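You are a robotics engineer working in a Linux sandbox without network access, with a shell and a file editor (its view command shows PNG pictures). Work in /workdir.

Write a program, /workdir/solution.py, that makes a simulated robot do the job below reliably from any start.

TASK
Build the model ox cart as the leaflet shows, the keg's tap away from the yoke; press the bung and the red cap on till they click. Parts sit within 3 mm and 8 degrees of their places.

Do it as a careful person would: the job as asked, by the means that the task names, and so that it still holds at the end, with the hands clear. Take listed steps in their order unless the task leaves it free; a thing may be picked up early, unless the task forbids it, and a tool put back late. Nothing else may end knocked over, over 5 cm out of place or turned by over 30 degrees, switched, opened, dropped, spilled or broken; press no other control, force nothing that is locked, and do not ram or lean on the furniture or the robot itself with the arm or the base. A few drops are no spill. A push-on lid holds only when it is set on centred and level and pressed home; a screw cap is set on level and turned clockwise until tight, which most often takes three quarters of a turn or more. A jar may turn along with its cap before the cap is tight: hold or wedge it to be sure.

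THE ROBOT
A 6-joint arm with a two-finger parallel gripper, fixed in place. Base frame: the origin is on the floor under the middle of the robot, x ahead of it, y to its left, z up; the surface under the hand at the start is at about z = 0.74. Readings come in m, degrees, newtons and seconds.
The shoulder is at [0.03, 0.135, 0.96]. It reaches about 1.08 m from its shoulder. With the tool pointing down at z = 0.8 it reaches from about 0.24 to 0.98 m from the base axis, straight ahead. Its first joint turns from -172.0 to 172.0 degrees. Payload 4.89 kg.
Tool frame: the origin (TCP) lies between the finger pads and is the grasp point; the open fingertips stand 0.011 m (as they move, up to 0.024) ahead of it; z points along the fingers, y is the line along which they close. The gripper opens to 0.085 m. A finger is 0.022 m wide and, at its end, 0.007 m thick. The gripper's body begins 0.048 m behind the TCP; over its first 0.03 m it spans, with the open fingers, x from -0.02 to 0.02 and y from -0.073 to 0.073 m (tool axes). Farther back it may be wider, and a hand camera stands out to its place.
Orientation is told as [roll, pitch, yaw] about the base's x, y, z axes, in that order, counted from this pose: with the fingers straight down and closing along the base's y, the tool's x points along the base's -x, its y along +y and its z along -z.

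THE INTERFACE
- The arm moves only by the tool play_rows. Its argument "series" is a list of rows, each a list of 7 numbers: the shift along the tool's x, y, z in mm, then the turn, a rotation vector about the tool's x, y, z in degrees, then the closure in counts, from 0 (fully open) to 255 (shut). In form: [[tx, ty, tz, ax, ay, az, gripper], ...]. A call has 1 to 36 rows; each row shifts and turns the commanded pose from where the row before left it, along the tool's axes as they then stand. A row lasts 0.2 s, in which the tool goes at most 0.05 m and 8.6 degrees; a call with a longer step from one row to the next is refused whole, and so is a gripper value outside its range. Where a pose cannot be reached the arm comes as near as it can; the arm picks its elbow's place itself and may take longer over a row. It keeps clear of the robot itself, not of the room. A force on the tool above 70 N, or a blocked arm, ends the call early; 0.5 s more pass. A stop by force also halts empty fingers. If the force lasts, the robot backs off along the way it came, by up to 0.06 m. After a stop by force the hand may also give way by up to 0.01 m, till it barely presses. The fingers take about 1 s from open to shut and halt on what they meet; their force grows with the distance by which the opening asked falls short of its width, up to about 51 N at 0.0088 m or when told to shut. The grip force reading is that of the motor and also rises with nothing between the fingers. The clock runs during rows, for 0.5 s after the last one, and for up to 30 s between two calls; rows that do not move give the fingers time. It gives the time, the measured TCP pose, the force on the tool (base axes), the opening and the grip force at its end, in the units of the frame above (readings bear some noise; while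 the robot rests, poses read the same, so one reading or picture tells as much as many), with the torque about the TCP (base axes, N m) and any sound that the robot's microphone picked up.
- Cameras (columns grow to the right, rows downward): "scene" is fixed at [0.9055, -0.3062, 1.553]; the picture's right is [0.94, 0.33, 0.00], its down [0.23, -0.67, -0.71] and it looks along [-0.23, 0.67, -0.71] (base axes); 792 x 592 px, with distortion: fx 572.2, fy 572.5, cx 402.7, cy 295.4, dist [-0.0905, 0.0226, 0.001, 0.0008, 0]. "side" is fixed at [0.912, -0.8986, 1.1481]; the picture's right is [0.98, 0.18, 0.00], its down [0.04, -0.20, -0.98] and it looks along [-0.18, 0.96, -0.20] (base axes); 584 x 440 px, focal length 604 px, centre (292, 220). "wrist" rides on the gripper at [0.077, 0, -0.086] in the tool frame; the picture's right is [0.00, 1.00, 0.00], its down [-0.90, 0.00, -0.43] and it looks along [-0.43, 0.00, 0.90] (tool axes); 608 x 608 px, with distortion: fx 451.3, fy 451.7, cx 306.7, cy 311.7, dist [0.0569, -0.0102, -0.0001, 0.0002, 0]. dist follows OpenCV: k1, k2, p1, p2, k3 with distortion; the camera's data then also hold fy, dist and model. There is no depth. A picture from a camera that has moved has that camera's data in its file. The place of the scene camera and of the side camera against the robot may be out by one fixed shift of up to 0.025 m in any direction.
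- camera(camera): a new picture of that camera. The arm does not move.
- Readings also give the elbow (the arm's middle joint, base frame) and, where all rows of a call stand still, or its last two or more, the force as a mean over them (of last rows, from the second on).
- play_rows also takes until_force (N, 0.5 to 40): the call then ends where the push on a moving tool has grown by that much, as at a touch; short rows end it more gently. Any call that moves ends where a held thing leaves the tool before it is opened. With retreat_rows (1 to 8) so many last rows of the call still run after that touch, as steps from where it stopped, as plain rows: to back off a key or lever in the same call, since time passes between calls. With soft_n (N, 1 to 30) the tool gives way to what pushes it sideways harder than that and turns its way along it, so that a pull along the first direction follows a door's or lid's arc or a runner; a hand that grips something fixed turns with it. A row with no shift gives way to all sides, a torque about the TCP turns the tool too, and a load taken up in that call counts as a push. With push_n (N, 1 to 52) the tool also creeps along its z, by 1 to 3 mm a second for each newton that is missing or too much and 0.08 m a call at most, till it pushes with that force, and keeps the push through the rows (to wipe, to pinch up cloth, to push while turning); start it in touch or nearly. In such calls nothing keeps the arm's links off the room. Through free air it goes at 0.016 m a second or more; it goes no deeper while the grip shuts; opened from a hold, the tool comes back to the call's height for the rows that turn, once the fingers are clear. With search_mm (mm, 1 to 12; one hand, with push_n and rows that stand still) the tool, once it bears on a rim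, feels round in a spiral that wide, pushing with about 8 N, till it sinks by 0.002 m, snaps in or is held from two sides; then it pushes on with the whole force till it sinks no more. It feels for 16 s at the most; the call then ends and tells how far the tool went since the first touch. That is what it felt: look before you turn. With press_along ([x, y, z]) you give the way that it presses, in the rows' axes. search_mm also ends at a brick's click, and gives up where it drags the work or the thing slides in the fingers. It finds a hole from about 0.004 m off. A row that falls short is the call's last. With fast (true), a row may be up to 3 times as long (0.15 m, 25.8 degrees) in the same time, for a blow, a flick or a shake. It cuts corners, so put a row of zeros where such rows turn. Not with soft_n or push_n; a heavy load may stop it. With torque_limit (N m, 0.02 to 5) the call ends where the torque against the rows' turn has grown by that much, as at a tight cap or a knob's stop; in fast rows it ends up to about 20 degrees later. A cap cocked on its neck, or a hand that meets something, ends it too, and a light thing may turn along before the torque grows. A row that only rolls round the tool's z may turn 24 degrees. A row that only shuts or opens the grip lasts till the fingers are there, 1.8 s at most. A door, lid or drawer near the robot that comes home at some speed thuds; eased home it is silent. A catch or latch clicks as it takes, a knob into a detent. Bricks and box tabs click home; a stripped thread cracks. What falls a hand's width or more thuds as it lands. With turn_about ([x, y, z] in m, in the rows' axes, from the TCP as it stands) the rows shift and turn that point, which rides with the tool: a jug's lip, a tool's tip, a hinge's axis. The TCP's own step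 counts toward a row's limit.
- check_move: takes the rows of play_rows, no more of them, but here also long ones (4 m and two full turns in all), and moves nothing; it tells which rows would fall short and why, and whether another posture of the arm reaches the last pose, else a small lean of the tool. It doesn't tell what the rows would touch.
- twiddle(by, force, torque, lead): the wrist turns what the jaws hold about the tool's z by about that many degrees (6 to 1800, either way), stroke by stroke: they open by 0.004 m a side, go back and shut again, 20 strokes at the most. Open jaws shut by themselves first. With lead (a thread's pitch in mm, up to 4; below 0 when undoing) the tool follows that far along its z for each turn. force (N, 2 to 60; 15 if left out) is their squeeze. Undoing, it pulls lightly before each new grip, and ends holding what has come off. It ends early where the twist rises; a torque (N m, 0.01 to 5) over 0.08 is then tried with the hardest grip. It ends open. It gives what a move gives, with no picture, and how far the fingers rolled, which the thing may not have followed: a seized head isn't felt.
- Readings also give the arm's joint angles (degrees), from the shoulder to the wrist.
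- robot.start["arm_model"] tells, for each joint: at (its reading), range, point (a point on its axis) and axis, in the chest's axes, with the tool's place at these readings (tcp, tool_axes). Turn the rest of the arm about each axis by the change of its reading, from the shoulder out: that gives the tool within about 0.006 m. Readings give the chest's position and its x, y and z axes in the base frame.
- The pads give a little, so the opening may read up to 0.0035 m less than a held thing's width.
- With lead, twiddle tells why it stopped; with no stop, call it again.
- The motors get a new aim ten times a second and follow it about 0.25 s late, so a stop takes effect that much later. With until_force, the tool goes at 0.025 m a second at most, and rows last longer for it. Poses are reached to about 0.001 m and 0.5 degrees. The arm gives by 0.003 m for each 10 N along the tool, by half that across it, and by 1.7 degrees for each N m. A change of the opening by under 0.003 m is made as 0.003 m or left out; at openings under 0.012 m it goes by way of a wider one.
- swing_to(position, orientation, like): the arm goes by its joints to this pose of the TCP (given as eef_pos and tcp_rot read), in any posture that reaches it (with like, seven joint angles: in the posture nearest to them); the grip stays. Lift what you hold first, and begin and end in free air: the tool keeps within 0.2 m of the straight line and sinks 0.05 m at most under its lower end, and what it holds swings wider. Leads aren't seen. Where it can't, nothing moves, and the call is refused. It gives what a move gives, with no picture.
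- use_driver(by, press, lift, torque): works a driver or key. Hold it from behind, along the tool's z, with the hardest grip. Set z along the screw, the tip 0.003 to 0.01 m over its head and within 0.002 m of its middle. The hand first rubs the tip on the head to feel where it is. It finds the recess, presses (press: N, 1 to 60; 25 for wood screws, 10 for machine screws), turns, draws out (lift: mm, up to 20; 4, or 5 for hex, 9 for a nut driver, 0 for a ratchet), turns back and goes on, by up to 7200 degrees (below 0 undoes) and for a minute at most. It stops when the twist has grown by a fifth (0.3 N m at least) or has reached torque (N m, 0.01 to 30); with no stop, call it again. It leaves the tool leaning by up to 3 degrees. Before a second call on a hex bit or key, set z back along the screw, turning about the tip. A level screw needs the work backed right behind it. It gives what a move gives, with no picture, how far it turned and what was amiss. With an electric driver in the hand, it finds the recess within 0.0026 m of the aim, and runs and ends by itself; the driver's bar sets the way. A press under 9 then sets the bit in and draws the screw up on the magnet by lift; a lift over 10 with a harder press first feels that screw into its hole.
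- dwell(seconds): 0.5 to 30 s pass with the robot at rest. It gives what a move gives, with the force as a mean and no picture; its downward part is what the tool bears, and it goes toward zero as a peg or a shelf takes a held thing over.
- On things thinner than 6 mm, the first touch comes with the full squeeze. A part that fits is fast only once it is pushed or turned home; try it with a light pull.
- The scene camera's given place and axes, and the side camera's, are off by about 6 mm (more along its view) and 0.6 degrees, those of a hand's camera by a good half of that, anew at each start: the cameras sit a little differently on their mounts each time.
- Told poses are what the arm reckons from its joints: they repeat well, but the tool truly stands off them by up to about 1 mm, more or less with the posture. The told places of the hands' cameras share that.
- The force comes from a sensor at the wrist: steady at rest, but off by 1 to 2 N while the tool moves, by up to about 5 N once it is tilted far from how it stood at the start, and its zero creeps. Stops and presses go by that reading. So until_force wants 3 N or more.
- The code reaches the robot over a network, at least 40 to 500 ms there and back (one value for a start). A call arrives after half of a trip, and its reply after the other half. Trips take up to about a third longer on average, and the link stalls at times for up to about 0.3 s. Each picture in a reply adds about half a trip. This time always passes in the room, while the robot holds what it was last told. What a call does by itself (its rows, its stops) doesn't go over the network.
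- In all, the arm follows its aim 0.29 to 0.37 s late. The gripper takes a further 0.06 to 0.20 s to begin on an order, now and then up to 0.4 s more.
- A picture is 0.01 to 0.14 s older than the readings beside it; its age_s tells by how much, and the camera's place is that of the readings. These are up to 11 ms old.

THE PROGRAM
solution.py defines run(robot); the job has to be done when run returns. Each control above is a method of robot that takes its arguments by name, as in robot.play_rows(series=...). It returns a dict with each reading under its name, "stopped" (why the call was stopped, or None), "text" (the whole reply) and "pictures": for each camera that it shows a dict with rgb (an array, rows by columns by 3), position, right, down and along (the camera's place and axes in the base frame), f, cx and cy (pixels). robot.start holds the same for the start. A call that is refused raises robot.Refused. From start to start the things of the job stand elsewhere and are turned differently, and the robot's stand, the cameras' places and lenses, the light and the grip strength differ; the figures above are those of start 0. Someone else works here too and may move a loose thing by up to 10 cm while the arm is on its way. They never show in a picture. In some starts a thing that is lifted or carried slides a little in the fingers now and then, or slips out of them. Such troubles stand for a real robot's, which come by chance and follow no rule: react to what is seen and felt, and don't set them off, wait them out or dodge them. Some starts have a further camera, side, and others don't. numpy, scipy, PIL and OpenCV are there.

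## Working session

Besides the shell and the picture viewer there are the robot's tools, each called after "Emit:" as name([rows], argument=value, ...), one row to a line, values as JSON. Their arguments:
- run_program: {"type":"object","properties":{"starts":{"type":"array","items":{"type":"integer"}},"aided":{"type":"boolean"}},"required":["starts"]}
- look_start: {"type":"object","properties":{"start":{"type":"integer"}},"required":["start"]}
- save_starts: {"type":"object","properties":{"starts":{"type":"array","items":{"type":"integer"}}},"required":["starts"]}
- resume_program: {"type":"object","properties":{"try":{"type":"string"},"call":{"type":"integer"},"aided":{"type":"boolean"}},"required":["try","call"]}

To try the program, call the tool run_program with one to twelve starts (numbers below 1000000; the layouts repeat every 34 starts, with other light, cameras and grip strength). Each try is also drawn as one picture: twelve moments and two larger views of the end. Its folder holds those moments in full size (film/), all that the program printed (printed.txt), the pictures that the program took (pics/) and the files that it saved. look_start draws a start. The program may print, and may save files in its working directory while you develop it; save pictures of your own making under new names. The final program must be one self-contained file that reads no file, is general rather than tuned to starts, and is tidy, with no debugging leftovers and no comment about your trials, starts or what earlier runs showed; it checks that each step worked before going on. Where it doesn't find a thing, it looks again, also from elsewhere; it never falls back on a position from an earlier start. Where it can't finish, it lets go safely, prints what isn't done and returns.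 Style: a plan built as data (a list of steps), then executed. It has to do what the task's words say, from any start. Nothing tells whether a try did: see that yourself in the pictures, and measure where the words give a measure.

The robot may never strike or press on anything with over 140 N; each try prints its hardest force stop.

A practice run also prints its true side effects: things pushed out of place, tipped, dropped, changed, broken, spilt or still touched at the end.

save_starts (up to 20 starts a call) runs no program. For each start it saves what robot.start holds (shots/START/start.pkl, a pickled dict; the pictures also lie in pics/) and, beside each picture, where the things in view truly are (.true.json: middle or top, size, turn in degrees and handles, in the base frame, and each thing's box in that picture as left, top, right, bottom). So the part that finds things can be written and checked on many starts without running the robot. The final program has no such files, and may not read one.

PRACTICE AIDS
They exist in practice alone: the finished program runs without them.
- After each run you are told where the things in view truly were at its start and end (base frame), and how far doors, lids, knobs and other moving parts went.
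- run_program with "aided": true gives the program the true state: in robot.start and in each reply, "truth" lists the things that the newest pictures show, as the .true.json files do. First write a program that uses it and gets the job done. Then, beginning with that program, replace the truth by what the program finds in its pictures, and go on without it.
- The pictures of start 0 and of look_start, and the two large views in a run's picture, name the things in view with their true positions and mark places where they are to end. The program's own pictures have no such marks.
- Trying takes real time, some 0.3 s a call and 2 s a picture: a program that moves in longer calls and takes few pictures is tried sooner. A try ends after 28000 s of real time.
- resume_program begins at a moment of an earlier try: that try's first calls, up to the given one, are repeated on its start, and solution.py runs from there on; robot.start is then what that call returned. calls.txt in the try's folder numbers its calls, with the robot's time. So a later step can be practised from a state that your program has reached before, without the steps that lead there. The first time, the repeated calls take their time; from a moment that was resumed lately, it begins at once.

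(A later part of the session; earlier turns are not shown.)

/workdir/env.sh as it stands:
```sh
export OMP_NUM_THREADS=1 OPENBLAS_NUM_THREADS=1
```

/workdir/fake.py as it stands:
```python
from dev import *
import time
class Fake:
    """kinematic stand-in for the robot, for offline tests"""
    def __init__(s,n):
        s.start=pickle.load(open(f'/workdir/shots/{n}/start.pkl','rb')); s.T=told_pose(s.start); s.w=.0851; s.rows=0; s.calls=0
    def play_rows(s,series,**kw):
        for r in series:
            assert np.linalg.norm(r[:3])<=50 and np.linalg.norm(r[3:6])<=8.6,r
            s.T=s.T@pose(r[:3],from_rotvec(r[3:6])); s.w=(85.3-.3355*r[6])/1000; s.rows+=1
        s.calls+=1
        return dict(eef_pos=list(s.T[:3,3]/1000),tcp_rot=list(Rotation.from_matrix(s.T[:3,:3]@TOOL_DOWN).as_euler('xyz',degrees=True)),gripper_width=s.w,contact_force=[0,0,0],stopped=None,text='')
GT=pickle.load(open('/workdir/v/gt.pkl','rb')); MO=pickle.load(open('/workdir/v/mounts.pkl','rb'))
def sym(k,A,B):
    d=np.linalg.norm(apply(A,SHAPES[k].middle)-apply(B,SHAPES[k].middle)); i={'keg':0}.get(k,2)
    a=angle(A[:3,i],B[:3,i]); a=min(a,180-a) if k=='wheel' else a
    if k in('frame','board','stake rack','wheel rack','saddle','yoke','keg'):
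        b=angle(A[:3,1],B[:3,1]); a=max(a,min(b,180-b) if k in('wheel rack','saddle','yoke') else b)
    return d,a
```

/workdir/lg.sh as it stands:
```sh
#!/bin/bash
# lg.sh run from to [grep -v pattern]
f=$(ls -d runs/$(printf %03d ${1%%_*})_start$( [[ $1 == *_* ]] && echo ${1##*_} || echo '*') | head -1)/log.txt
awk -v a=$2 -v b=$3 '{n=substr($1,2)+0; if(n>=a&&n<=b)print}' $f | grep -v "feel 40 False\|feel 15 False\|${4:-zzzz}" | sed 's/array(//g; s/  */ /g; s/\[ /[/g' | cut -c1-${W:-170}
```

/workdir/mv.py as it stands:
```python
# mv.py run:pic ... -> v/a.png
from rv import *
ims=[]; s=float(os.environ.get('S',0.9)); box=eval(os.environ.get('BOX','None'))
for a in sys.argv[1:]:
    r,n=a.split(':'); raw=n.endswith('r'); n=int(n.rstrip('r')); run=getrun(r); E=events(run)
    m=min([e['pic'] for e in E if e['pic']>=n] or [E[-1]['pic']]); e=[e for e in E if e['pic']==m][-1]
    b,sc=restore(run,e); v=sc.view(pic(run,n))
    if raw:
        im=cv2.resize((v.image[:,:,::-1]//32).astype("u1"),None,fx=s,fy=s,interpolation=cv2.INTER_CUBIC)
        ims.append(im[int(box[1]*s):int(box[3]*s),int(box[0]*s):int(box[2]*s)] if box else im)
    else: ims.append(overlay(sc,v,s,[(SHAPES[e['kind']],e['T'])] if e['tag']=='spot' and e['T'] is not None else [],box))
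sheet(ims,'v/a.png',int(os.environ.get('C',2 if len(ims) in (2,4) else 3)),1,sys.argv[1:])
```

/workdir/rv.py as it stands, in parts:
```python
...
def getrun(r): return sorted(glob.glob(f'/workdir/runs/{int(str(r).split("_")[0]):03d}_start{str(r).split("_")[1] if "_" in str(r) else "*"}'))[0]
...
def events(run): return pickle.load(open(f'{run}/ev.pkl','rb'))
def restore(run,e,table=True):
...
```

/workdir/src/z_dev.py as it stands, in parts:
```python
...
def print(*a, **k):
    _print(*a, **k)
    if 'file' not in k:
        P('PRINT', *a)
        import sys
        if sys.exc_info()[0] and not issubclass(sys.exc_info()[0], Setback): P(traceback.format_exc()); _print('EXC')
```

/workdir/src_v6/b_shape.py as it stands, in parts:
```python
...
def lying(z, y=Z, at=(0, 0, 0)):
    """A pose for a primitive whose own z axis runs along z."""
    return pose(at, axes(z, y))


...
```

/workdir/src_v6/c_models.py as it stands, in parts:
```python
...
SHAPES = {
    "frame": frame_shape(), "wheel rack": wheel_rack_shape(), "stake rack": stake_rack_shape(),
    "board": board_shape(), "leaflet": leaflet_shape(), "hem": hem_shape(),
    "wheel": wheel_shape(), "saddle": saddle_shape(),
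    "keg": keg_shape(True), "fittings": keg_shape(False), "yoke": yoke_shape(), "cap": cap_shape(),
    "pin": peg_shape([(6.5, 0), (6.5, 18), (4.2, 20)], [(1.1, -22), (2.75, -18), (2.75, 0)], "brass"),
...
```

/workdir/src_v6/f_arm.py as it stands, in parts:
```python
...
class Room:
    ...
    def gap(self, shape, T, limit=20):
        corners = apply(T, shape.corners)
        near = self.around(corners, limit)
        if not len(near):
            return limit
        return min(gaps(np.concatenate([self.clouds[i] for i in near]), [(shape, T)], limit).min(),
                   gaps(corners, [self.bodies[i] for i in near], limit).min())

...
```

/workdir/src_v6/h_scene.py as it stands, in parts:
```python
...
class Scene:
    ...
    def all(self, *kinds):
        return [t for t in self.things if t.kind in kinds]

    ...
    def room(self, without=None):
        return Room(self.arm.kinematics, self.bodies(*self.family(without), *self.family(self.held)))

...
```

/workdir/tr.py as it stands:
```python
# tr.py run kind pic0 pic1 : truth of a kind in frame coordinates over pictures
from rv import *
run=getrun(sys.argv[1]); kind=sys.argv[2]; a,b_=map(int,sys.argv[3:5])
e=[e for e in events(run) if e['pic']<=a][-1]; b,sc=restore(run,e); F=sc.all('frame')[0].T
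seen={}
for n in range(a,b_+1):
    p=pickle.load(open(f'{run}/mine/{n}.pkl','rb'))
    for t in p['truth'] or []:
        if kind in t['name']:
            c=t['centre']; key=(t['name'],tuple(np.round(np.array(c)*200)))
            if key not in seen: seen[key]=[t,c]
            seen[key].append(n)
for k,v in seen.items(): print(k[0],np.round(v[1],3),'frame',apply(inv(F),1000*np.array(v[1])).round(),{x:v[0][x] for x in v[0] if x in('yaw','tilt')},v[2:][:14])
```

View /workdir/v/a.png

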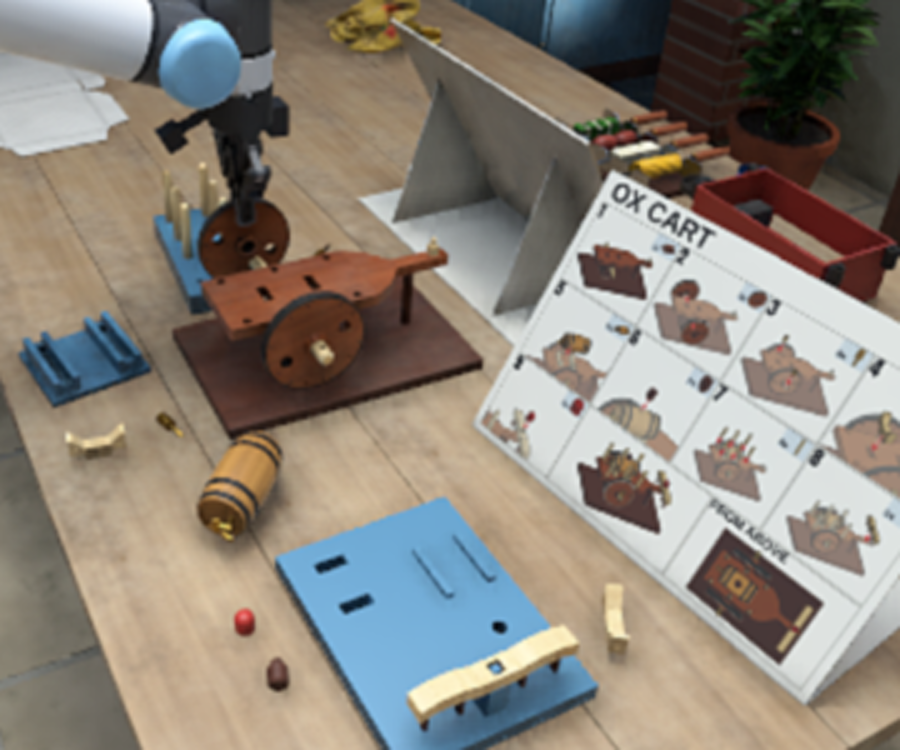

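```bash
cd /workdir && . ./env.sh; python - <<'E'
from rv import *
run=getrun('23_32'); e=[e for e in events(run) if e['pic']<=30][-1]; b,sc=restore(run,e)
F=sc.all('frame')[0].T; w=sc.all('wheel')[1]; room=sc.room(w)
print([(y,round(room.gap(SHAPES['wheel'],F@lying(Y,at=(-45,y,78))),1)) for y in range(104,150,4)], SHAPES['wheel'].lo, SHAPES['wheel'].hi)
E
echo 5; W=150 ./lg.sh 23_5 255 500 "stake\|wheel\|pin\|frame\|feel [789] \|sight\|held\|reckon" | head -40;  echo 3; W=150 ./lg.sh 23_3 235 300 "stake\|wheel\|pin\|frame\|sight\|held\|reckon" | head -40; echo 64;  W=150 ./lg.sh 23_64 290 350 "stake\|wheel\|pin\|frame\|sight\|held\|reckon" | head -50
```

```text
[(104, np.float64(-8.0)), (108, np.float64(-8.0)), (112, np.float64(-8.0)), (116, np.float64(-4.0)), (120, np.float64(0.0)), (124, np.float64(-0.1)), (128, np.float64(-4.1)), (132, np.float64(-7.3)), (136, np.float64(-7.8)), (140, np.float64(-7.8)), (144, np.float64(-7.8)), (148, np.float64(-7.8))] [-57.93 -57.93 -15.  ] [57.93 57.93 15.  ]
5
[256 p67 937s] spot keg 3 0.82 [0.35 -0.69 0.18 -0.42 0.01 -0.59]
[256 p67 937s] take keg [74.99 724.18 768.1 ] cost 1.3 tilt 23 22 ((0, 0, 0), [0. , 0.92, 0.38]), 57) open 68 68
[259 p68 946s] refit keg True 0.81 [-0.24 0.27 -0.24 0.07 -0.1 0.04]
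[272 p70 983s] sits keg True 0.91 [-0.05 0.3 0.3 ] [-0.23 -0.13 0.38]
[277 p72 996s] spot bung 2 0.91 [0.28 0.34 -0.11 0.16 0. -0.31]
[277 p72 998s] take bung [669.8 119.4 748.57] cost 9.4 tilt 53 37 ((0, 0, 13.5), [0., 1., 0.]), 18) open 29 29
[279 p73 1006s] refit bung True 0.93 [0.01 -0.15 0.01 -0.54 -0.35 -0.04]
[287 p74 1032s] refit keg True 0.9 [0.29 0.19 0.06 0.01 0.15 0.12]
[290 p74 1043s] bear [-1.36 0.14 12.5 ] [0.5 0.7 -0.8 0.24 -0.33 0.04] [-1.8 -0.8 9.5]
[291 p74 1045s] bear [-1.34 0.16 19.5 ] [0.4 0.1 -0.6 0.15 -0.14 0. ] [-3.6 -1.9 15.2]
[292 p74 1048s] bear [-1.32 0.19 26.5 ] [0.5 0.3 -1.7 0.24 -0.33 0.04] [-3. -1. 19.6]
[293 p74 1050s] TEXT None ['heard: snap'] [-1.5, 0.5, 19.7]
[293 p74 1050s] bear [-1.3 0.21 33.5 ] [0.9 1. -4.7 0.09 -0.19 -0.06] [-1.5 0.5 19.7]
[305 p78 1083s] sits keg True 0.89 [-0.09 0.89 0.6 ] [-0.33 -0.05 0.08]
[396 p96 1300s] take yoke [831.93 129.41 788. ] cost 1.7 tilt 0 0 ((0, 0, 7), [1., 0., 0.]), 20) open 31 31
[400 p97 1306s] refit yoke True 0.9 [-0.17 -0.15 -0.12 -0.12 0.14 -0.02]
[412 p99 1329s] sits yoke True 0.93 [0.29 0.54 0.05] [-0.31 0.53 0.15]
[418 p101 1340s] spot cap 2 0.77 [0.11 0.15 0.76 -0.6 2.18 155.5 ]
[418 p101 1341s] take cap [791. 36.47 750.69] cost 1.0 tilt 1 0 ((0, 0, 7.5), [0., 1., 0.]), 18) open 29 29
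[420 p102 1343s] refit cap True 0.91 [-0.2 -0.02 -0.3 0.66 -0.18 -0.48]
[430 p103 1365s] TEXT stopped in row 10: the force on the tool changed by as much as was asked; the commanded pose now lies on the row's line, as far 
[442 p107 1389s] sits keg True 0.89 [-0.15 0.91 0.56] [-0.3 -0.04 0.26]
[442 p107 1391s] sits yoke True 0.86 [0.02 0.44 0.26] [-0.04 -0.05 0.05]
[442 p107 1391s] PRINT The ox cart is built.
[442 p107 1391s] end
3
[237 p64 944s] feel 8 False before [0.05 0.29 0.06] after [0.18 -0.49 1.18 -0.02 0.05 -0.05] [3.7 6. -1.9]
[243 p65 969s] refit keg True 0.89 [-0.22 0.08 0.1 -0.14 -0.04 -0.03]
[245 p65 978s] feel 9 True before [0.31 0.42 -0.14] after [0.52 -0.31 9. -0.1 0. 0.02] [0. 0.5 -1.1]
[246 p65 981s] bear [-0.23 0.22 9. ] [0. 0.5 -0.4 0.34 0.23 0.05] [-0.4 -0.1 5.5]
[247 p65 984s] bear [-0.24 0.23 16. ] [-0.1 0.3 -0.6 0.26 0.02 -0.1 ] [-0.6 -1.1 11.8]
[248 p65 987s] bear [-0.26 0.24 23. ] [-0.2 0.5 -0.8 0.26 -0.11 0.05] [0.8 -1.1 20.2]
[249 p65 990s] bear [-0.27 0.25 30. ] [0.2 -0.2 -1.5 0.26 0.02 -0.1 ] [0.9 -0.1 24.3]
[250 p65 995s] bear [-0.29 0.26 37. ] [-0.9 1.2 -5. -0.13 -0.01 0.25] [-1. -1.9 23.8]
[254 p66 1004s] refit keg True 0.88 [0.33 1.37 -0.23 0.62 0.66 -0.18]
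[254 p66 1004s] sits bung True 0.89 [-0.61 0.02 6.23] [-3. -15.83 0. ]
[257 p67 1010s] refit keg True 0.88 [-0.2 0.04 -0.17 -0.52 -0.34 0.05]
[257 p67 1010s] sits bung True 0.89 [-0.78 0.17 7.47] [-2.11 -12.69 -0. ]
[260 p67 1017s] feel 4 True before [-0.19 -0.18 -0.17] after [-0.38 -0.25 7.96 -0.02 0.04 -0.06] [-0.7 -0.2 0.7]
[261 p67 1024s] push 3 [2.3 -2.2 0. ] [-0.5 0.7 4.1]
[262 p67 1027s] bear [-0.4 -0.4 12.5] [0. 0.2 -0.2 -0. -0.14 -0. ] [-1.4 0.9 9.5]
[263 p67 1031s] bear [-0.4 -0.4 19.5] [0.7 0.2 -0.5 0.14 -0.14 -0. ] [-1.9 0.5 16.9]
[264 p67 1034s] bear [-0.4 -0.4 26.5] [-0.2 0. -0.8 -0.07 -0.21 0. ] [-0.2 -0.8 23. ]
[265 p67 1038s] bear [-0.4 -0.4 33.5] [0.7 -1.2 -1. 0.14 -0.14 0. ] [0.8 -3.1 30. ]
[266 p67 1042s] bear [-0.4 -0.4 40.5] [0.7 0.1 -0.5 0.14 0. 0. ] [-0.4 -3.4 38.3]
[267 p67 1045s] TEXT stopped in row 3: the force on the tool passed its limit at 70 N (the readings are from after the stop); the commanded pose is no
[267 p67 1045s] bear [-0.4 -0.4 47.5] [-0.2 -0.2 -3.6 -0.07 0.07 -0. ] [-0.7 -1.8 4.3]
[280 p71 1078s] sits keg False 0.9 [-2.03 -1.2 0.55] [0.73 -0.04 0.2 ]
[286 p74 1100s] spot keg 3 0.86 [0.15 0.02 0. -8.14 -8.17 -0.09]
[286 p74 1100s] sits keg False 0.91 [-2.04 -1.17 0.72] [0.77 -0.22 0.09]
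[286 p74 1100s] PRINT check cart: the keg is out of place
[288 p74 1106s] feel 10 False before [0.1 -0.1 -0.1] after [0.2 -0.1 -0.4 -0. -0. -0. ] [0.7 2. -0.8]
[294 p77 1122s] spot keg 3 0.87 [-0.11 -0.01 -0.18 0.03 -0.05 -0.08]
[294 p77 1122s] take keg [525.7 598.07 880.41] cost 0.0 tilt 1 0 ((0, 0, 0), [0., 1., 0.]), 57) open 68 68
[297 p78 1128s] refit keg True 0.89 [0.06 0.24 0.1 -0.06 -0.17 0.14]
[300 p78 1132s] feel 8 False before [0.43 -0.22 -0.23] after [0.5 0.09 -0.63 -0.03 0.14 -0.24] [-0.5 -0.3 0.3]
64
[290 p74 1053s] push 3 [-3. -4.3 0.5] [0.6 1. 3.8]
[291 p74 1056s] bear [0. -0.4 12.6] [0.4 0.6 -0.4 0.07 -0.27 0. ] [-0.3 0.6 10. ]
[292 p74 1059s] bear [0. -0.4 19.6] [0.4 0.2 -0.3 0.12 -0.19 0. ] [-0.3 1.2 18.3]
[293 p74 1063s] bear [0. -0.4 26.6] [0.6 0.7 -0.4 0.12 -0.19 -0. ] [0.4 1. 26. ]
[294 p74 1067s] bear [0. -0.4 33.6] [0.6 0.5 -0.5 0.04 -0.14 -0. ] [-0.3 -0.2 32.2]
[295 p74 1070s] bear [0. -0.4 40.6] [0.1 -0.3 -0.3 0.04 -0.14 -0. ] [-1. 0.3 38.7]
[296 p74 1073s] bear [0. -0.4 47.6] [0.4 0.6 -0.2 0.04 -0.14 -0. ] [-2. -1.2 47.1]
[297 p74 1076s] bear [0. -0.4 54.6] [-0.1 -0.4 -0.6 0.12 -0.19 -0. ] [-2. -0.7 52.2]
[298 p74 1080s] bear [0. -0.4 54.6] [-0.2 0.1 -0.1 -0.01 -0.22 -0. ] [-0.1 -1.5 55.1]
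[299 p74 1083s] bear [0. -0.4 54.6] [-0.1 0.1 0. 0.05 0.09 0. ] [0. -1.3 54.9]
[303 p75 1091s] refit keg True 0.85 [0.51 -0.44 -0.12 -0.19 0.1 0.06]
[303 p75 1091s] sits bung True 0.7 [-0.5 0.36 9.91] [-1.87 -12.78 0. ]
[303 p75 1091s] PRINT press bung: the bung did not click
[305 p75 1094s] feel 10 False before [0. 0. 0.] after [0.2 0.2 -0.8 0. 0. -0. ] [-0.4 -0.1 0.1]
[307 p76 1097s] refit keg True 0.89 [-0.04 -0.2 -0.06 -0.12 0.07 0.03]
[307 p76 1098s] sits bung True 0.82 [-0.59 0.28 8.93] [-3.38 -14.06 0. ]
[310 p76 1104s] feel 4 True before [-0.11 -0.04 -0.41] after [0.49 0.09 6.57 -0.22 0.17 0.27] [-0.2 -0.1 1.6]
[311 p76 1109s] push 3 [-3.2 -3.9 0.3] [0.3 1.2 3.9]
[312 p76 1112s] bear [-0.5 -0.2 12.6] [0.2 0.7 -0.2 0.16 -0.32 -0.4 ] [0. 0.8 10.5]
[313 p76 1115s] bear [-0.5 -0.2 19.6] [0.5 0.4 -0.5 0.12 -0.19 0.1 ] [-0.4 0.3 17.5]
[314 p76 1118s] bear [-0.5 -0.2 26.6] [-0.3 -0.6 -0.9 -0.14 -0.04 -0. ] [-2.1 -2.3 25.2]
[315 p76 1122s] bear [-0.5 -0.2 33.6] [-0.6 -1.7 -1.2 -0.14 -0.04 -0. ] [-4.2 -5.9 32. ]
[316 p76 1125s] bear [-0.5 -0.2 40.6] [0.4 -0.9 -0.5 0.43 -0.25 0. ] [-3.6 -5.1 38.5]
[317 p76 1129s] TEXT None ['heard: snap'] [-3.5, -2.4, 37.9]
[317 p76 1129s] bear [-0.5 -0.2 47.6] [-1.1 0.1 -4.2 0.09 -0.05 0. ] [-3.5 -2.4 37.9]
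[330 p80 1157s] sits keg True 0.84 [-0.81 -1.15 0.4 ] [-1.16 -0.06 -0.12]
[337 p81 1171s] feel 8 False before [0.37 0.25 0.28] after [0.44 -0.24 -0.6 -0.05 -0.15 -0.19] [-0.6 -0.6 0.5]
[345 p82 1201s] feel 9 False before [0.01 0.35 -0.24] after [0.2 0.51 2.45 -0.02 -0.19 -0. ] [-0.8 -0.5 6.3]
```

```bash
cd /workdir && . ./env.sh; W=170 ./lg.sh 23_24 440 660 "reckon\|sits stake\|sits wheel\|sits pin" | awk 'NR<=90'
```

```text
[442 p117 1463s] spot cap 2 0.59 [0.69 -1.23 -2.65 -3.61 4.3 -12.34]
[442 p117 1465s] take cap [1067.75 83.41 746.89] cost 6.7 tilt 35 38 ((0, 0, 7.5), [0., 1., 0.]), 18) open 29 29
[445 p118 1484s] refit cap True 0.41 [-0.04 -0.7 -0. 0.11 0.19 -2.2 ]
[448 p118 1495s] feel 8 False before [-0.39 -0.22 -0.18] after [-0.65 -0.11 0.64 -0.08 -0.08 -0.19] [0.3 -0.5 -1. ]
[450 p118 1502s] held 17.2 [0.6 -0.8 -0.8] [-0.09 0. 1.11 -0. -0.11 0. ]
[454 p119 1530s] sight 0.79 4 [-1.89 0.1 2.89 -0.01 -6.74 -0.07]
[456 p119 1540s] feel 7 False before [0.06 0.84 0.43] after [0.79 1.3 0.81 -0.11 -0.08 -0.38] [-2.1 -0.6 0.4]
[463 p121 1556s] spot cap 2 0.73 [10.53 -11.97 -4.31 -76.93 -54.92 -16.85]
[463 p121 1556s] take cap [453.76 396.99 753.35] cost 0.9 tilt 5 0 ((0, 0, 7.5), [0., 1., 0.]), 18) open 29 29
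[465 p122 1561s] refit cap True 0.67 [-0.26 0.47 -0.09 0.18 1.13 -0.81]
[468 p122 1567s] feel 8 False before [-0.21 -0.07 0.12] after [-0.89 -0.38 -1.26 0.06 -0.18 -0.11] [0. -0.2 -0.7]
[470 p122 1572s] held 18.0 [-0.5 -0.2 -1.2] [0.11 -0. -1.13 0. -0.02 0. ]
[473 p123 1583s] sight 0.98 4 [-1.35 0.1 0.79 0.21 -5.21 -0.02]
[473 p123 1583s] refit frame True 0.8 [0.37 -0.01 -0.15 0.09 -0.09 0.05]
[475 p123 1590s] feel 9 True before [0.23 -0.03 0.23] after [0.45 -0.16 14.42 0.14 0.21 0.06] [-1.5 0.3 -0.7]
[477 p123 1597s] feel 25 False before [-0.1 0. 0. ] after [-0.87 0.14 -0.38 -0.03 -0.2 -0.5 ] [-0.6 0. -1.2]
[478 p124 1598s] sight 0.96 4 [-0.07 -0.02 0.02 0.22 -0.39 -0.02]
[478 p124 1598s] refit frame True 0.76 [-0.16 0.1 0.07 -0.05 -0.06 -0.07]
[480 p124 1606s] feel 12 True before [0.14 -0.02 -0.15] after [0.41 0.35 14.19 0.21 -0.19 -0.44] [-0.4 0.2 0.1]
[482 p124 1613s] feel 25 False before [-0.2 0. 0.1] after [-0.51 0.25 -0.41 -0.35 -0.14 0. ] [-1.2 -0.4 -1.1]
[483 p125 1614s] sight 0.94 4 [0.05 -0.01 0.01 0.07 0.16 0. ]
[483 p125 1614s] refit frame True 0.82 [0.09 -0.13 -0.03 0.06 -0.06 0.03]
[485 p125 1621s] feel 15 True before [-0.57 0.1 -0.46] after [-0.41 0.32 13.74 -0.08 -0.03 0.07] [-0.8 0.4 0.6]
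[487 p125 1629s] feel 25 False before [-0.2 -0.1 0. ] after [-0.52 0.12 -0.46 -0.01 0.03 0.06] [-0.5 -0.2 -1.8]
[488 p126 1630s] sight 0.9 4 [0.08 -0.04 -0. -0.13 0.39 -0.01]
[488 p126 1630s] refit frame True 0.79 [0.31 -0.23 0.11 -0.05 -0.01 -0.07]
[490 p126 1638s] feel 20 True before [-0.18 -0.03 -0.34] after [0.55 0.14 14.01 -0.12 0.01 -0.02] [-0.3 0.2 1.6]
[492 p126 1646s] feel 25 False before [0. -0.1 0. ] after [-0.66 0.23 -0.69 -0.18 0.08 -0.02] [-0.6 -0.9 -0.7]
[492 p126 1646s] PRINT fit cap: the cap does not go in
[496 p127 1660s] sight 0.86 4 [0.02 -0.09 -0.03 -0. 0.35 -0.03]
[498 p127 1665s] feel 7 False before [-0.08 -0.37 -0.34] after [0.89 -1.23 0.92 -0.12 0.09 0.23] [-0.6 -0.2 0.9]
[505 p129 1675s] spot cap 2 0.81 [-0.06 -0.86 1.46 4.72 -0.44 -107.28]
[505 p129 1676s] take cap [455.26 394.37 753.76] cost 0.9 tilt 1 0 ((0, 0, 7.5), [0., 1., 0.]), 18) open 29 29
[507 p130 1679s] refit cap True 0.66 [0.05 0.63 0.06 0.32 0.32 0.1 ]
[510 p130 1683s] feel 8 False before [0.18 -0.29 -0.16] after [-0.56 0.51 -0.42 -0.21 -0.21 -0.16] [-1.1 -1.1 -0.4]
[512 p130 1687s] held 18.0 [-1.1 0.1 -0.7] [-0.39 -0. -0.43 0. 0.18 -0. ]
[515 p131 1700s] sight 0.9 4 [-1.44 -0.04 1.16 0.11 -5.16 0.03]
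[515 p131 1700s] refit frame True 0.83 [-0.4 0.39 -0.32 -0.08 0.26 0.11]
[517 p131 1705s] feel 9 True before [-0.26 0.3 -0.33] after [-0.31 0.29 14.53 0.1 -0.17 0.1 ] [-0.3 -0.5 0. ]
[519 p131 1711s] feel 25 False before [-0.1 0.1 0. ] after [-0.25 0.3 0.03 0.1 -0.17 0.1 ] [-0.9 0.4 -1.3]
[520 p132 1712s] sight 0.89 4 [-0.04 -0.03 0. 0.25 -0.13 0.04]
[520 p132 1712s] refit frame True 0.83 [-0.25 -0.03 -0.15 -0.03 0.12 -0.02]
[522 p132 1718s] feel 12 True before [0.18 0.21 0.12] after [0.21 -0.03 14.97 -0.29 0.08 0.18] [-0.4 0.1 -0.2]
[524 p132 1723s] feel 25 False before [-0.1 0.1 0. ] after [-0.73 0.38 -0.63 0.2 -0.03 -0.4 ] [-0.7 -0.1 -1.8]
[525 p133 1724s] sight 0.91 4 [-0.1 -0.08 0. 0.28 -0.49 0.03]
[525 p133 1724s] refit frame True 0.82 [-0.03 -0.01 0.02 -0.03 -0. -0. ]
[527 p133 1730s] feel 15 True before [-0.48 -0.08 -0.42] after [-0.33 -0.05 14.91 0.06 -0.17 -0.35] [0. -0.6 0. ]
[529 p133 1735s] feel 25 False before [0. 0. 0.] after [-0.07 0.06 -0.29 0.17 0.31 0.09] [-0.4 -0.3 -1.3]
[530 p134 1736s] sight 0.87 4 [0.03 0.02 0. -0.02 0.14 -0.02]
[530 p134 1736s] refit frame True 0.83 [0.33 -0.08 0. 0.01 -0.01 -0.07]
[532 p134 1743s] feel 20 True before [-0.24 0.1 -0.45] after [-0.08 0.32 14.66 0.23 0.2 0.09] [-0.2 -0.3 1.3]
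[534 p134 1749s] feel 25 False before [-0.2 -0.1 0. ] after [-0.42 0.03 -0.64 -0.22 -0.04 0.15] [-0.1 -0.1 -1.3]
[534 p134 1749s] PRINT fit cap: the cap does not go in
[538 p135 1761s] sight 0.88 4 [0.2 0.08 0.02 0.21 0.83 0.05]
[540 p135 1767s] feel 7 False before [0.2 -0.73 -0.37] after [0.08 -0.25 1.07 -0.02 0.25 0.04] [-2.2 -0.5 4. ]
[547 p137 1777s] spot cap 2 0.71 [-0.42 0.17 0.51 0.13 -4.77 -1.61]
[547 p137 1777s] take cap [454.01 394.27 753.32] cost 0.9 tilt 4 0 ((0, 0, 7.5), [0., 1., 0.]), 18) open 29 29
[549 p138 1781s] refit cap True 0.75 [-0.28 0.13 0.27 -0.21 1.29 -0.03]
[552 p138 1785s] feel 8 False before [0.07 -0.09 -0.74] after [0.56 0.19 0.43 0.11 0.04 0.05] [-0.9 0.2 -0.3]
[554 p138 1789s] held 18.0 [-0.5 0. -1.3] [0.44 0. 0.41 -0. -0.12 -0. ]
[557 p139 1799s] sight 0.85 4 [-0.12 -0.01 0.21 -0.03 -1.65 0.04]
[557 p139 1799s] refit frame True 0.7 [-0.35 0.14 -0.11 0.18 -0.05 0.13]
[559 p139 1804s] feel 9 True before [0.09 0.3 0.07] after [0.18 0.52 16.1 -0.15 0.02 -0.09] [-0.3 0. -0.1]
[561 p139 1811s] feel 25 False before [-0.1 -0.1 0. ] after [0.11 0.39 -0.2 -0.15 0.02 -0.09] [-1.4 0.5 -0.7]
[562 p140 1812s] sight 0.81 4 [0.03 -0.14 0.1 0.32 -0.38 -0.03]
[562 p140 1812s] refit frame True 0.65 [0.3 0.12 -0. 0.06 -0.04 0.02]
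[564 p140 1818s] feel 12 True before [0.04 -0.32 -0.27] after [0.61 -0.17 15.91 0.08 -0.04 -0.01] [-0.9 -0.6 0.1]
[566 p140 1824s] feel 25 False before [-0.2 -0.1 0. ] after [-0.57 0. -0.69 0.12 0.05 -0.01] [-0.9 -1.2 -1.6]
[567 p141 1825s] sight 0.81 4 [-0.17 -0.07 0.05 0.2 -0.9 0. ]
[567 p141 1825s] refit frame True 0.69 [-0.09 -0.09 0.07 -0.02 -0.05 0.02]
[569 p141 1832s] feel 15 True before [-0.06 0.54 0.02] after [0.47 0.77 16.22 0.13 0.2 -0.03] [-0.4 0.3 -0.4]
[571 p141 1838s] feel 25 False before [-0.2 0. 0. ] after [-1.2 -0.36 -0.28 0.13 0.2 -0.03] [-1.7 0.1 -1.2]
[572 p142 1839s] sight 0.85 4 [0.24 -0.08 0.07 -0.14 0.65 0.03]
[572 p142 1839s] refit frame True 0.71 [-0.28 0.03 -0.05 0.03 0.02 -0.02]
[574 p142 1846s] feel 20 True before [-0.61 -0.29 0. ] after [0.08 0.18 15.5 0.02 -0.35 -0.09] [0.1 -0.2 1. ]
[576 p142 1853s] feel 25 False before [-1. -0.4 0.3] after [-1.1 -0.65 -0.4 -0.4 0.22 -0.01] [-0.6 0. -1.7]
[576 p142 1853s] PRINT fit cap: the cap does not go in
[579 p142 1862s] TEXT stopped in row 2: the held thing left the tool; the commanded pose is now the measured one [] [-1.3, 0.2, -1.7]
[582 p142 1865s] feel 10 False before [0. 0. 0.] after [-0.3 -0.4 -0.5 0. 0. 0. ] [-1. -0.3 -1.7]
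[609 p155 1906s] spot cap 13 0.86 [-26.82 -6.92 9.48 -6.85 87.41 9.2 ]
[613 p157 1918s] spot cap 2 0.92 [0.69 1.27 -2.12 -2.02 2.07 0.48]
[613 p157 1921s] take cap [435.19 388.51 747.36] cost 0.0 tilt 0 0 ((0, 0, 7.5), [0., 1., 0.]), 18) open 29 29
[616 p158 1934s] refit cap True 0.9 [0.38 0.2 -0.42 0.08 -0.24 -0.17]
[619 p158 1940s] feel 8 False before [0. 0.16 0.39] after [0.3 -0.08 -0.24 0.12 0.06 0.05] [-1.4 -0.5 -0.6]
[621 p158 1947s] held 17.6 [-1.1 0.3 -1.3] [-0.27 0. -0.24 0. 0.03 -0. ]
[624 p159 1964s] sight 0.98 4 [0.14 0.08 0.37 -0.04 0.44 0.29]
[626 p159 1973s] feel 7 False before [0.09 -0.21 0.3 ] after [-0.17 0.19 0.33 -0.12 0.18 -0.23] [-0.4 -0.1 -0.4]
[634 p161 1990s] spot cap 2 0.89 [0.18 5.64 -0.53 -0.03 -0.23 0.41]
[634 p161 1991s] take cap [199.94 730.86 746.75] cost 11.5 tilt 60 30 ((0, 0, 11.5), [0., 1., 0.]), 18) open 29 29
[637 p162 2000s] refit cap True 0.85 [-1.27 0.32 -0.12 -0.1 -0.56 -0.02]
```

```bash
cd /workdir && . ./env.sh; python tr.py 23_5 bung 72 107; python tr.py 23_5 "little keg" 68 107 | tail -3; python tr.py 23_64 bung 71 80;  grep -h "bear\|take bung" runs/023_start64/log.txt | head -8 | cut -c1-170; S=0.75 C=3 python mv.py 23_5:75 23_5:77 23_5:106 23_64:73 23_64:74 23_64:75
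```

```text
bung [0.67 0.12 0.75] frame [ 278. -163.    9.] {'yaw': 120.0, 'tilt': 90} [72, 73]
bung [0.54 0.46 0.94] frame [-48.   1. 204.] {'yaw': -132.0, 'tilt': 1} [74]
bung [0.54 0.46 0.91] frame [-47.   2. 174.] {'yaw': -132.0, 'tilt': 8} [75, 76, 77, 78, 79, 80, 81, 82, 83, 84, 85, 86, 87, 88]
little keg [0.07 0.72 0.77] frame [-570. -128.   27.] {'yaw': -45.0, 'tilt': 45} [68]
little keg [0.53 0.47 0.91] frame [-58.  -2. 173.] {'yaw': -43.0, 'tilt': 0} [69]
little keg [0.53 0.47 0.88] frame [-58.  -1. 140.] {'yaw': -42.0, 'tilt': 0} [70, 71, 72, 73, 74, 75, 76, 77, 78, 79, 80, 81, 82, 83]
bung [0.55 0.2  0.75] frame [-135.  159.   10.] {'yaw': -135.0, 'tilt': 90} [71]
bung [0.54 0.38 0.94] frame [-44.  -1. 205.] {'yaw': -104.0, 'tilt': 0} [72]
bung [0.55 0.39 0.92] frame [-45.  -4. 180.] {'yaw': -102.0, 'tilt': 18} [73, 74, 75, 76]
bung [0.55 0.38 0.91] frame [-46.  -1. 175.] {'yaw': -103.0, 'tilt': 0} [77, 78, 79, 80]
[241 p66 911s] take bung [919.85 196.34 747.41] cost 3.0 tilt 0 0 ((0, 0, 4.5), array([0., 0., 1.]), 25) open 36 36
[262 p70 964s] take bung [548.89 199.5  747.73] cost 8.8 tilt 60 30 ((0, 0, 11), array([0., 1., 0.]), 18) open 29 29
[275 p72 1012s]   bear [ 0.32  0.4  11.9 ] [-0.3   0.2  -0.8   0.08  0.15 -0.1 ] [ 0.  -1.2  9.7]
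[276 p72 1015s]   bear [ 0.34  0.4  18.9 ] [ 0.    0.   -0.4   0.18 -0.09  0.1 ] [-0.9 -2.  14.4]
[277 p72 1018s]   bear [ 0.35  0.4  25.9 ] [ 0.    0.   -0.8   0.31 -0.26  0.05] [-1.7 -2.2 22.3]
[278 p72 1022s]   bear [ 0.36  0.4  32.9 ] [ 0.4   0.3  -1.9   0.22 -0.22  0.05] [-1.6 -1.8 26.3]
[279 p72 1026s]   bear [ 0.38  0.4  39.9 ] [ 0.6   0.9  -4.7   0.09 -0.05  0.  ] [ 0.   0.4 28.6]
[291 p74 1056s]   bear [ 0.  -0.4 12.6] [ 0.4   0.6  -0.4   0.07 -0.27  0.  ] [-0.3  0.6 10. ]
```

View /workdir/v/a.png

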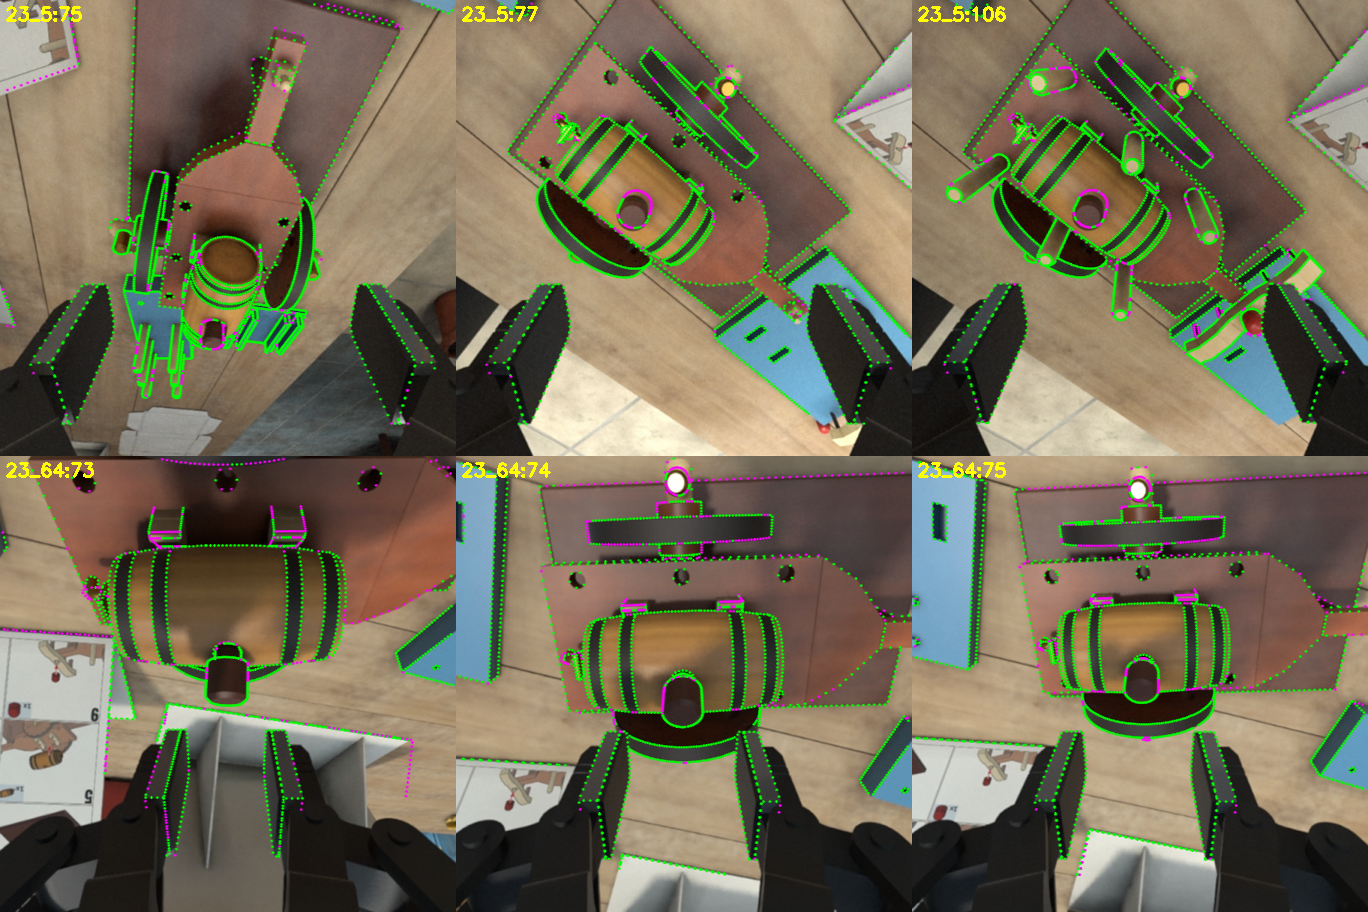

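```bash
cd /workdir && . ./env.sh; W=170 ./lg.sh 23_24 365 442 "reckon\|sits stake\|sits wheel\|sits pin" | tail -32; grep -n '"cap"' src/c_models.py src/e_find.py; BOX="(154,180,454,480)" S=1.1 C=4 python mv.py 23_24:119r 23_24:120r 23_24:121r 23_24:122r 23_24:123r 23_24:123 23_24:128r 23_24:129
```

```text
[366 p91 1295s] spot yoke 2 0.9 [0.01 -0.05 0.45 0.09 0.15 0.03]
[366 p91 1296s] take yoke [967.84 201.49 778.84] cost 2.9 tilt 15 15 ((0, 0, 7), [1., 0., 0.]), 20) open 31 31
[369 p92 1301s] refit yoke True 0.93 [-0.04 0.52 -0.39 0.15 0.11 -0.01]
[372 p92 1305s] feel 8 False before [-0.3 0.14 0.13] after [0.4 0.59 -0.42 0.09 -0.08 0.06] [-0.6 -0.3 -1.1]
[374 p92 1309s] held 20.0 [-0.1 0.1 -1.2] [0.64 0. -0.51 -0. 0.12 -0. ]
[377 p93 1317s] sight 0.84 4 [-0.24 -0.04 0.19 0.39 -0.17 0.02]
[377 p93 1317s] refit frame True 0.76 [-0.1 0.38 0.08 -0.02 -0.02 -0.12]
[379 p93 1323s] feel 9 False before [0.67 0.67 0.19] after [0.19 0.86 2.17 -0.11 0.09 -0.02] [-0.4 0.7 1.7]
[382 p94 1328s] refit frame True 0.72 [-0.44 0.04 0.07 -0.05 -0.01 0.03]
[382 p94 1328s] sits yoke True 0.86 [0.12 -0.29 -0.05] [-0.19 0.3 -0. ]
[387 p96 1337s] spot cap 2 0.86 [1.16 0.75 -1.03 0.05 -1.75 7.49]
[387 p96 1337s] take cap [1032.93 63.79 748.29] cost 3.3 tilt 17 15 ((0, 0, 7.5), [0., 1., 0.]), 18) open 29 29
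[390 p97 1342s] refit cap True 0.86 [0.11 0.08 -0. -0.03 0.23 0.02]
[393 p97 1346s] feel 8 False before [0.08 0.03 -0.41] after [0.1 0.32 -0.69 -0.01 0.22 -0.06] [-0.7 0.7 -0.9]
[395 p97 1349s] TEXT stopped in row 9: the held thing left the tool; the commanded pose is now the measured one [] [0.0, 0.6, -1.7]
[395 p97 1349s] feel 40 True before [0.1 0.32 -0.69] after [0.1 0.32 -0.69 0.01 0.13 -0.06] [0. 0.6 -1.7]
[395 p97 1349s] PRINT fit cap: the cap did not come along
[397 p97 1352s] feel 10 False before [0.1 0. -0.2] after [0.3 0.2 -0.2 -0.02 0.1 0. ] [-0.2 -0.1 -1.4]
[402 p99 1363s] spot cap 2 0.63 [49.93 18.3 8.22 -129.84 12.82 111.63]
[406 p101 1374s] spot cap 2 0.56 [0.55 4.75 -0.51 -0.88 8.89 25.19]
[406 p101 1376s] take cap [1068.21 84.02 747.76] cost 3.5 tilt 30 30 ((0, 0, 7.5), [0., 1., 0.]), 18) open 29 29
[409 p102 1388s] refit cap False 0.27 [0. 0. 0. 0. 0. 0.]
[409 p102 1388s] PRINT fit cap: the cap is not where it was
[411 p102 1391s] feel 10 False before [0. -0.1 0.1] after [0.1 0. 0.3 -0. 0. 0. ] [-0.4 -0.1 -1.6]
[438 p115 1442s] spot cap 13 0.7 [-2.58 -7.23 1.35 179.41 -12.49 -1.58]
[442 p117 1463s] spot cap 2 0.59 [0.69 -1.23 -2.65 -3.61 4.3 -12.34]
[442 p117 1465s] take cap [1067.75 83.41 746.89] cost 6.7 tilt 35 38 ((0, 0, 7.5), [0., 1., 0.]), 18) open 29 29
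src/c_models.py:175:    "keg": keg_shape(True), "fittings": keg_shape(False), "yoke": yoke_shape(), "cap": cap_shape(),
src/c_models.py:216:    "cap": [UPRIGHT, ON_SIDE], "saddle": [UPRIGHT, ON_SIDE, ON_END, ON_HEAD], "yoke": [ON_SIDE, ON_END, ON_HEAD, UPRIGHT],
src/c_models.py:221:    "cap": (180,), "saddle": (45, 135), "yoke": (45, 135)}.items()}
```

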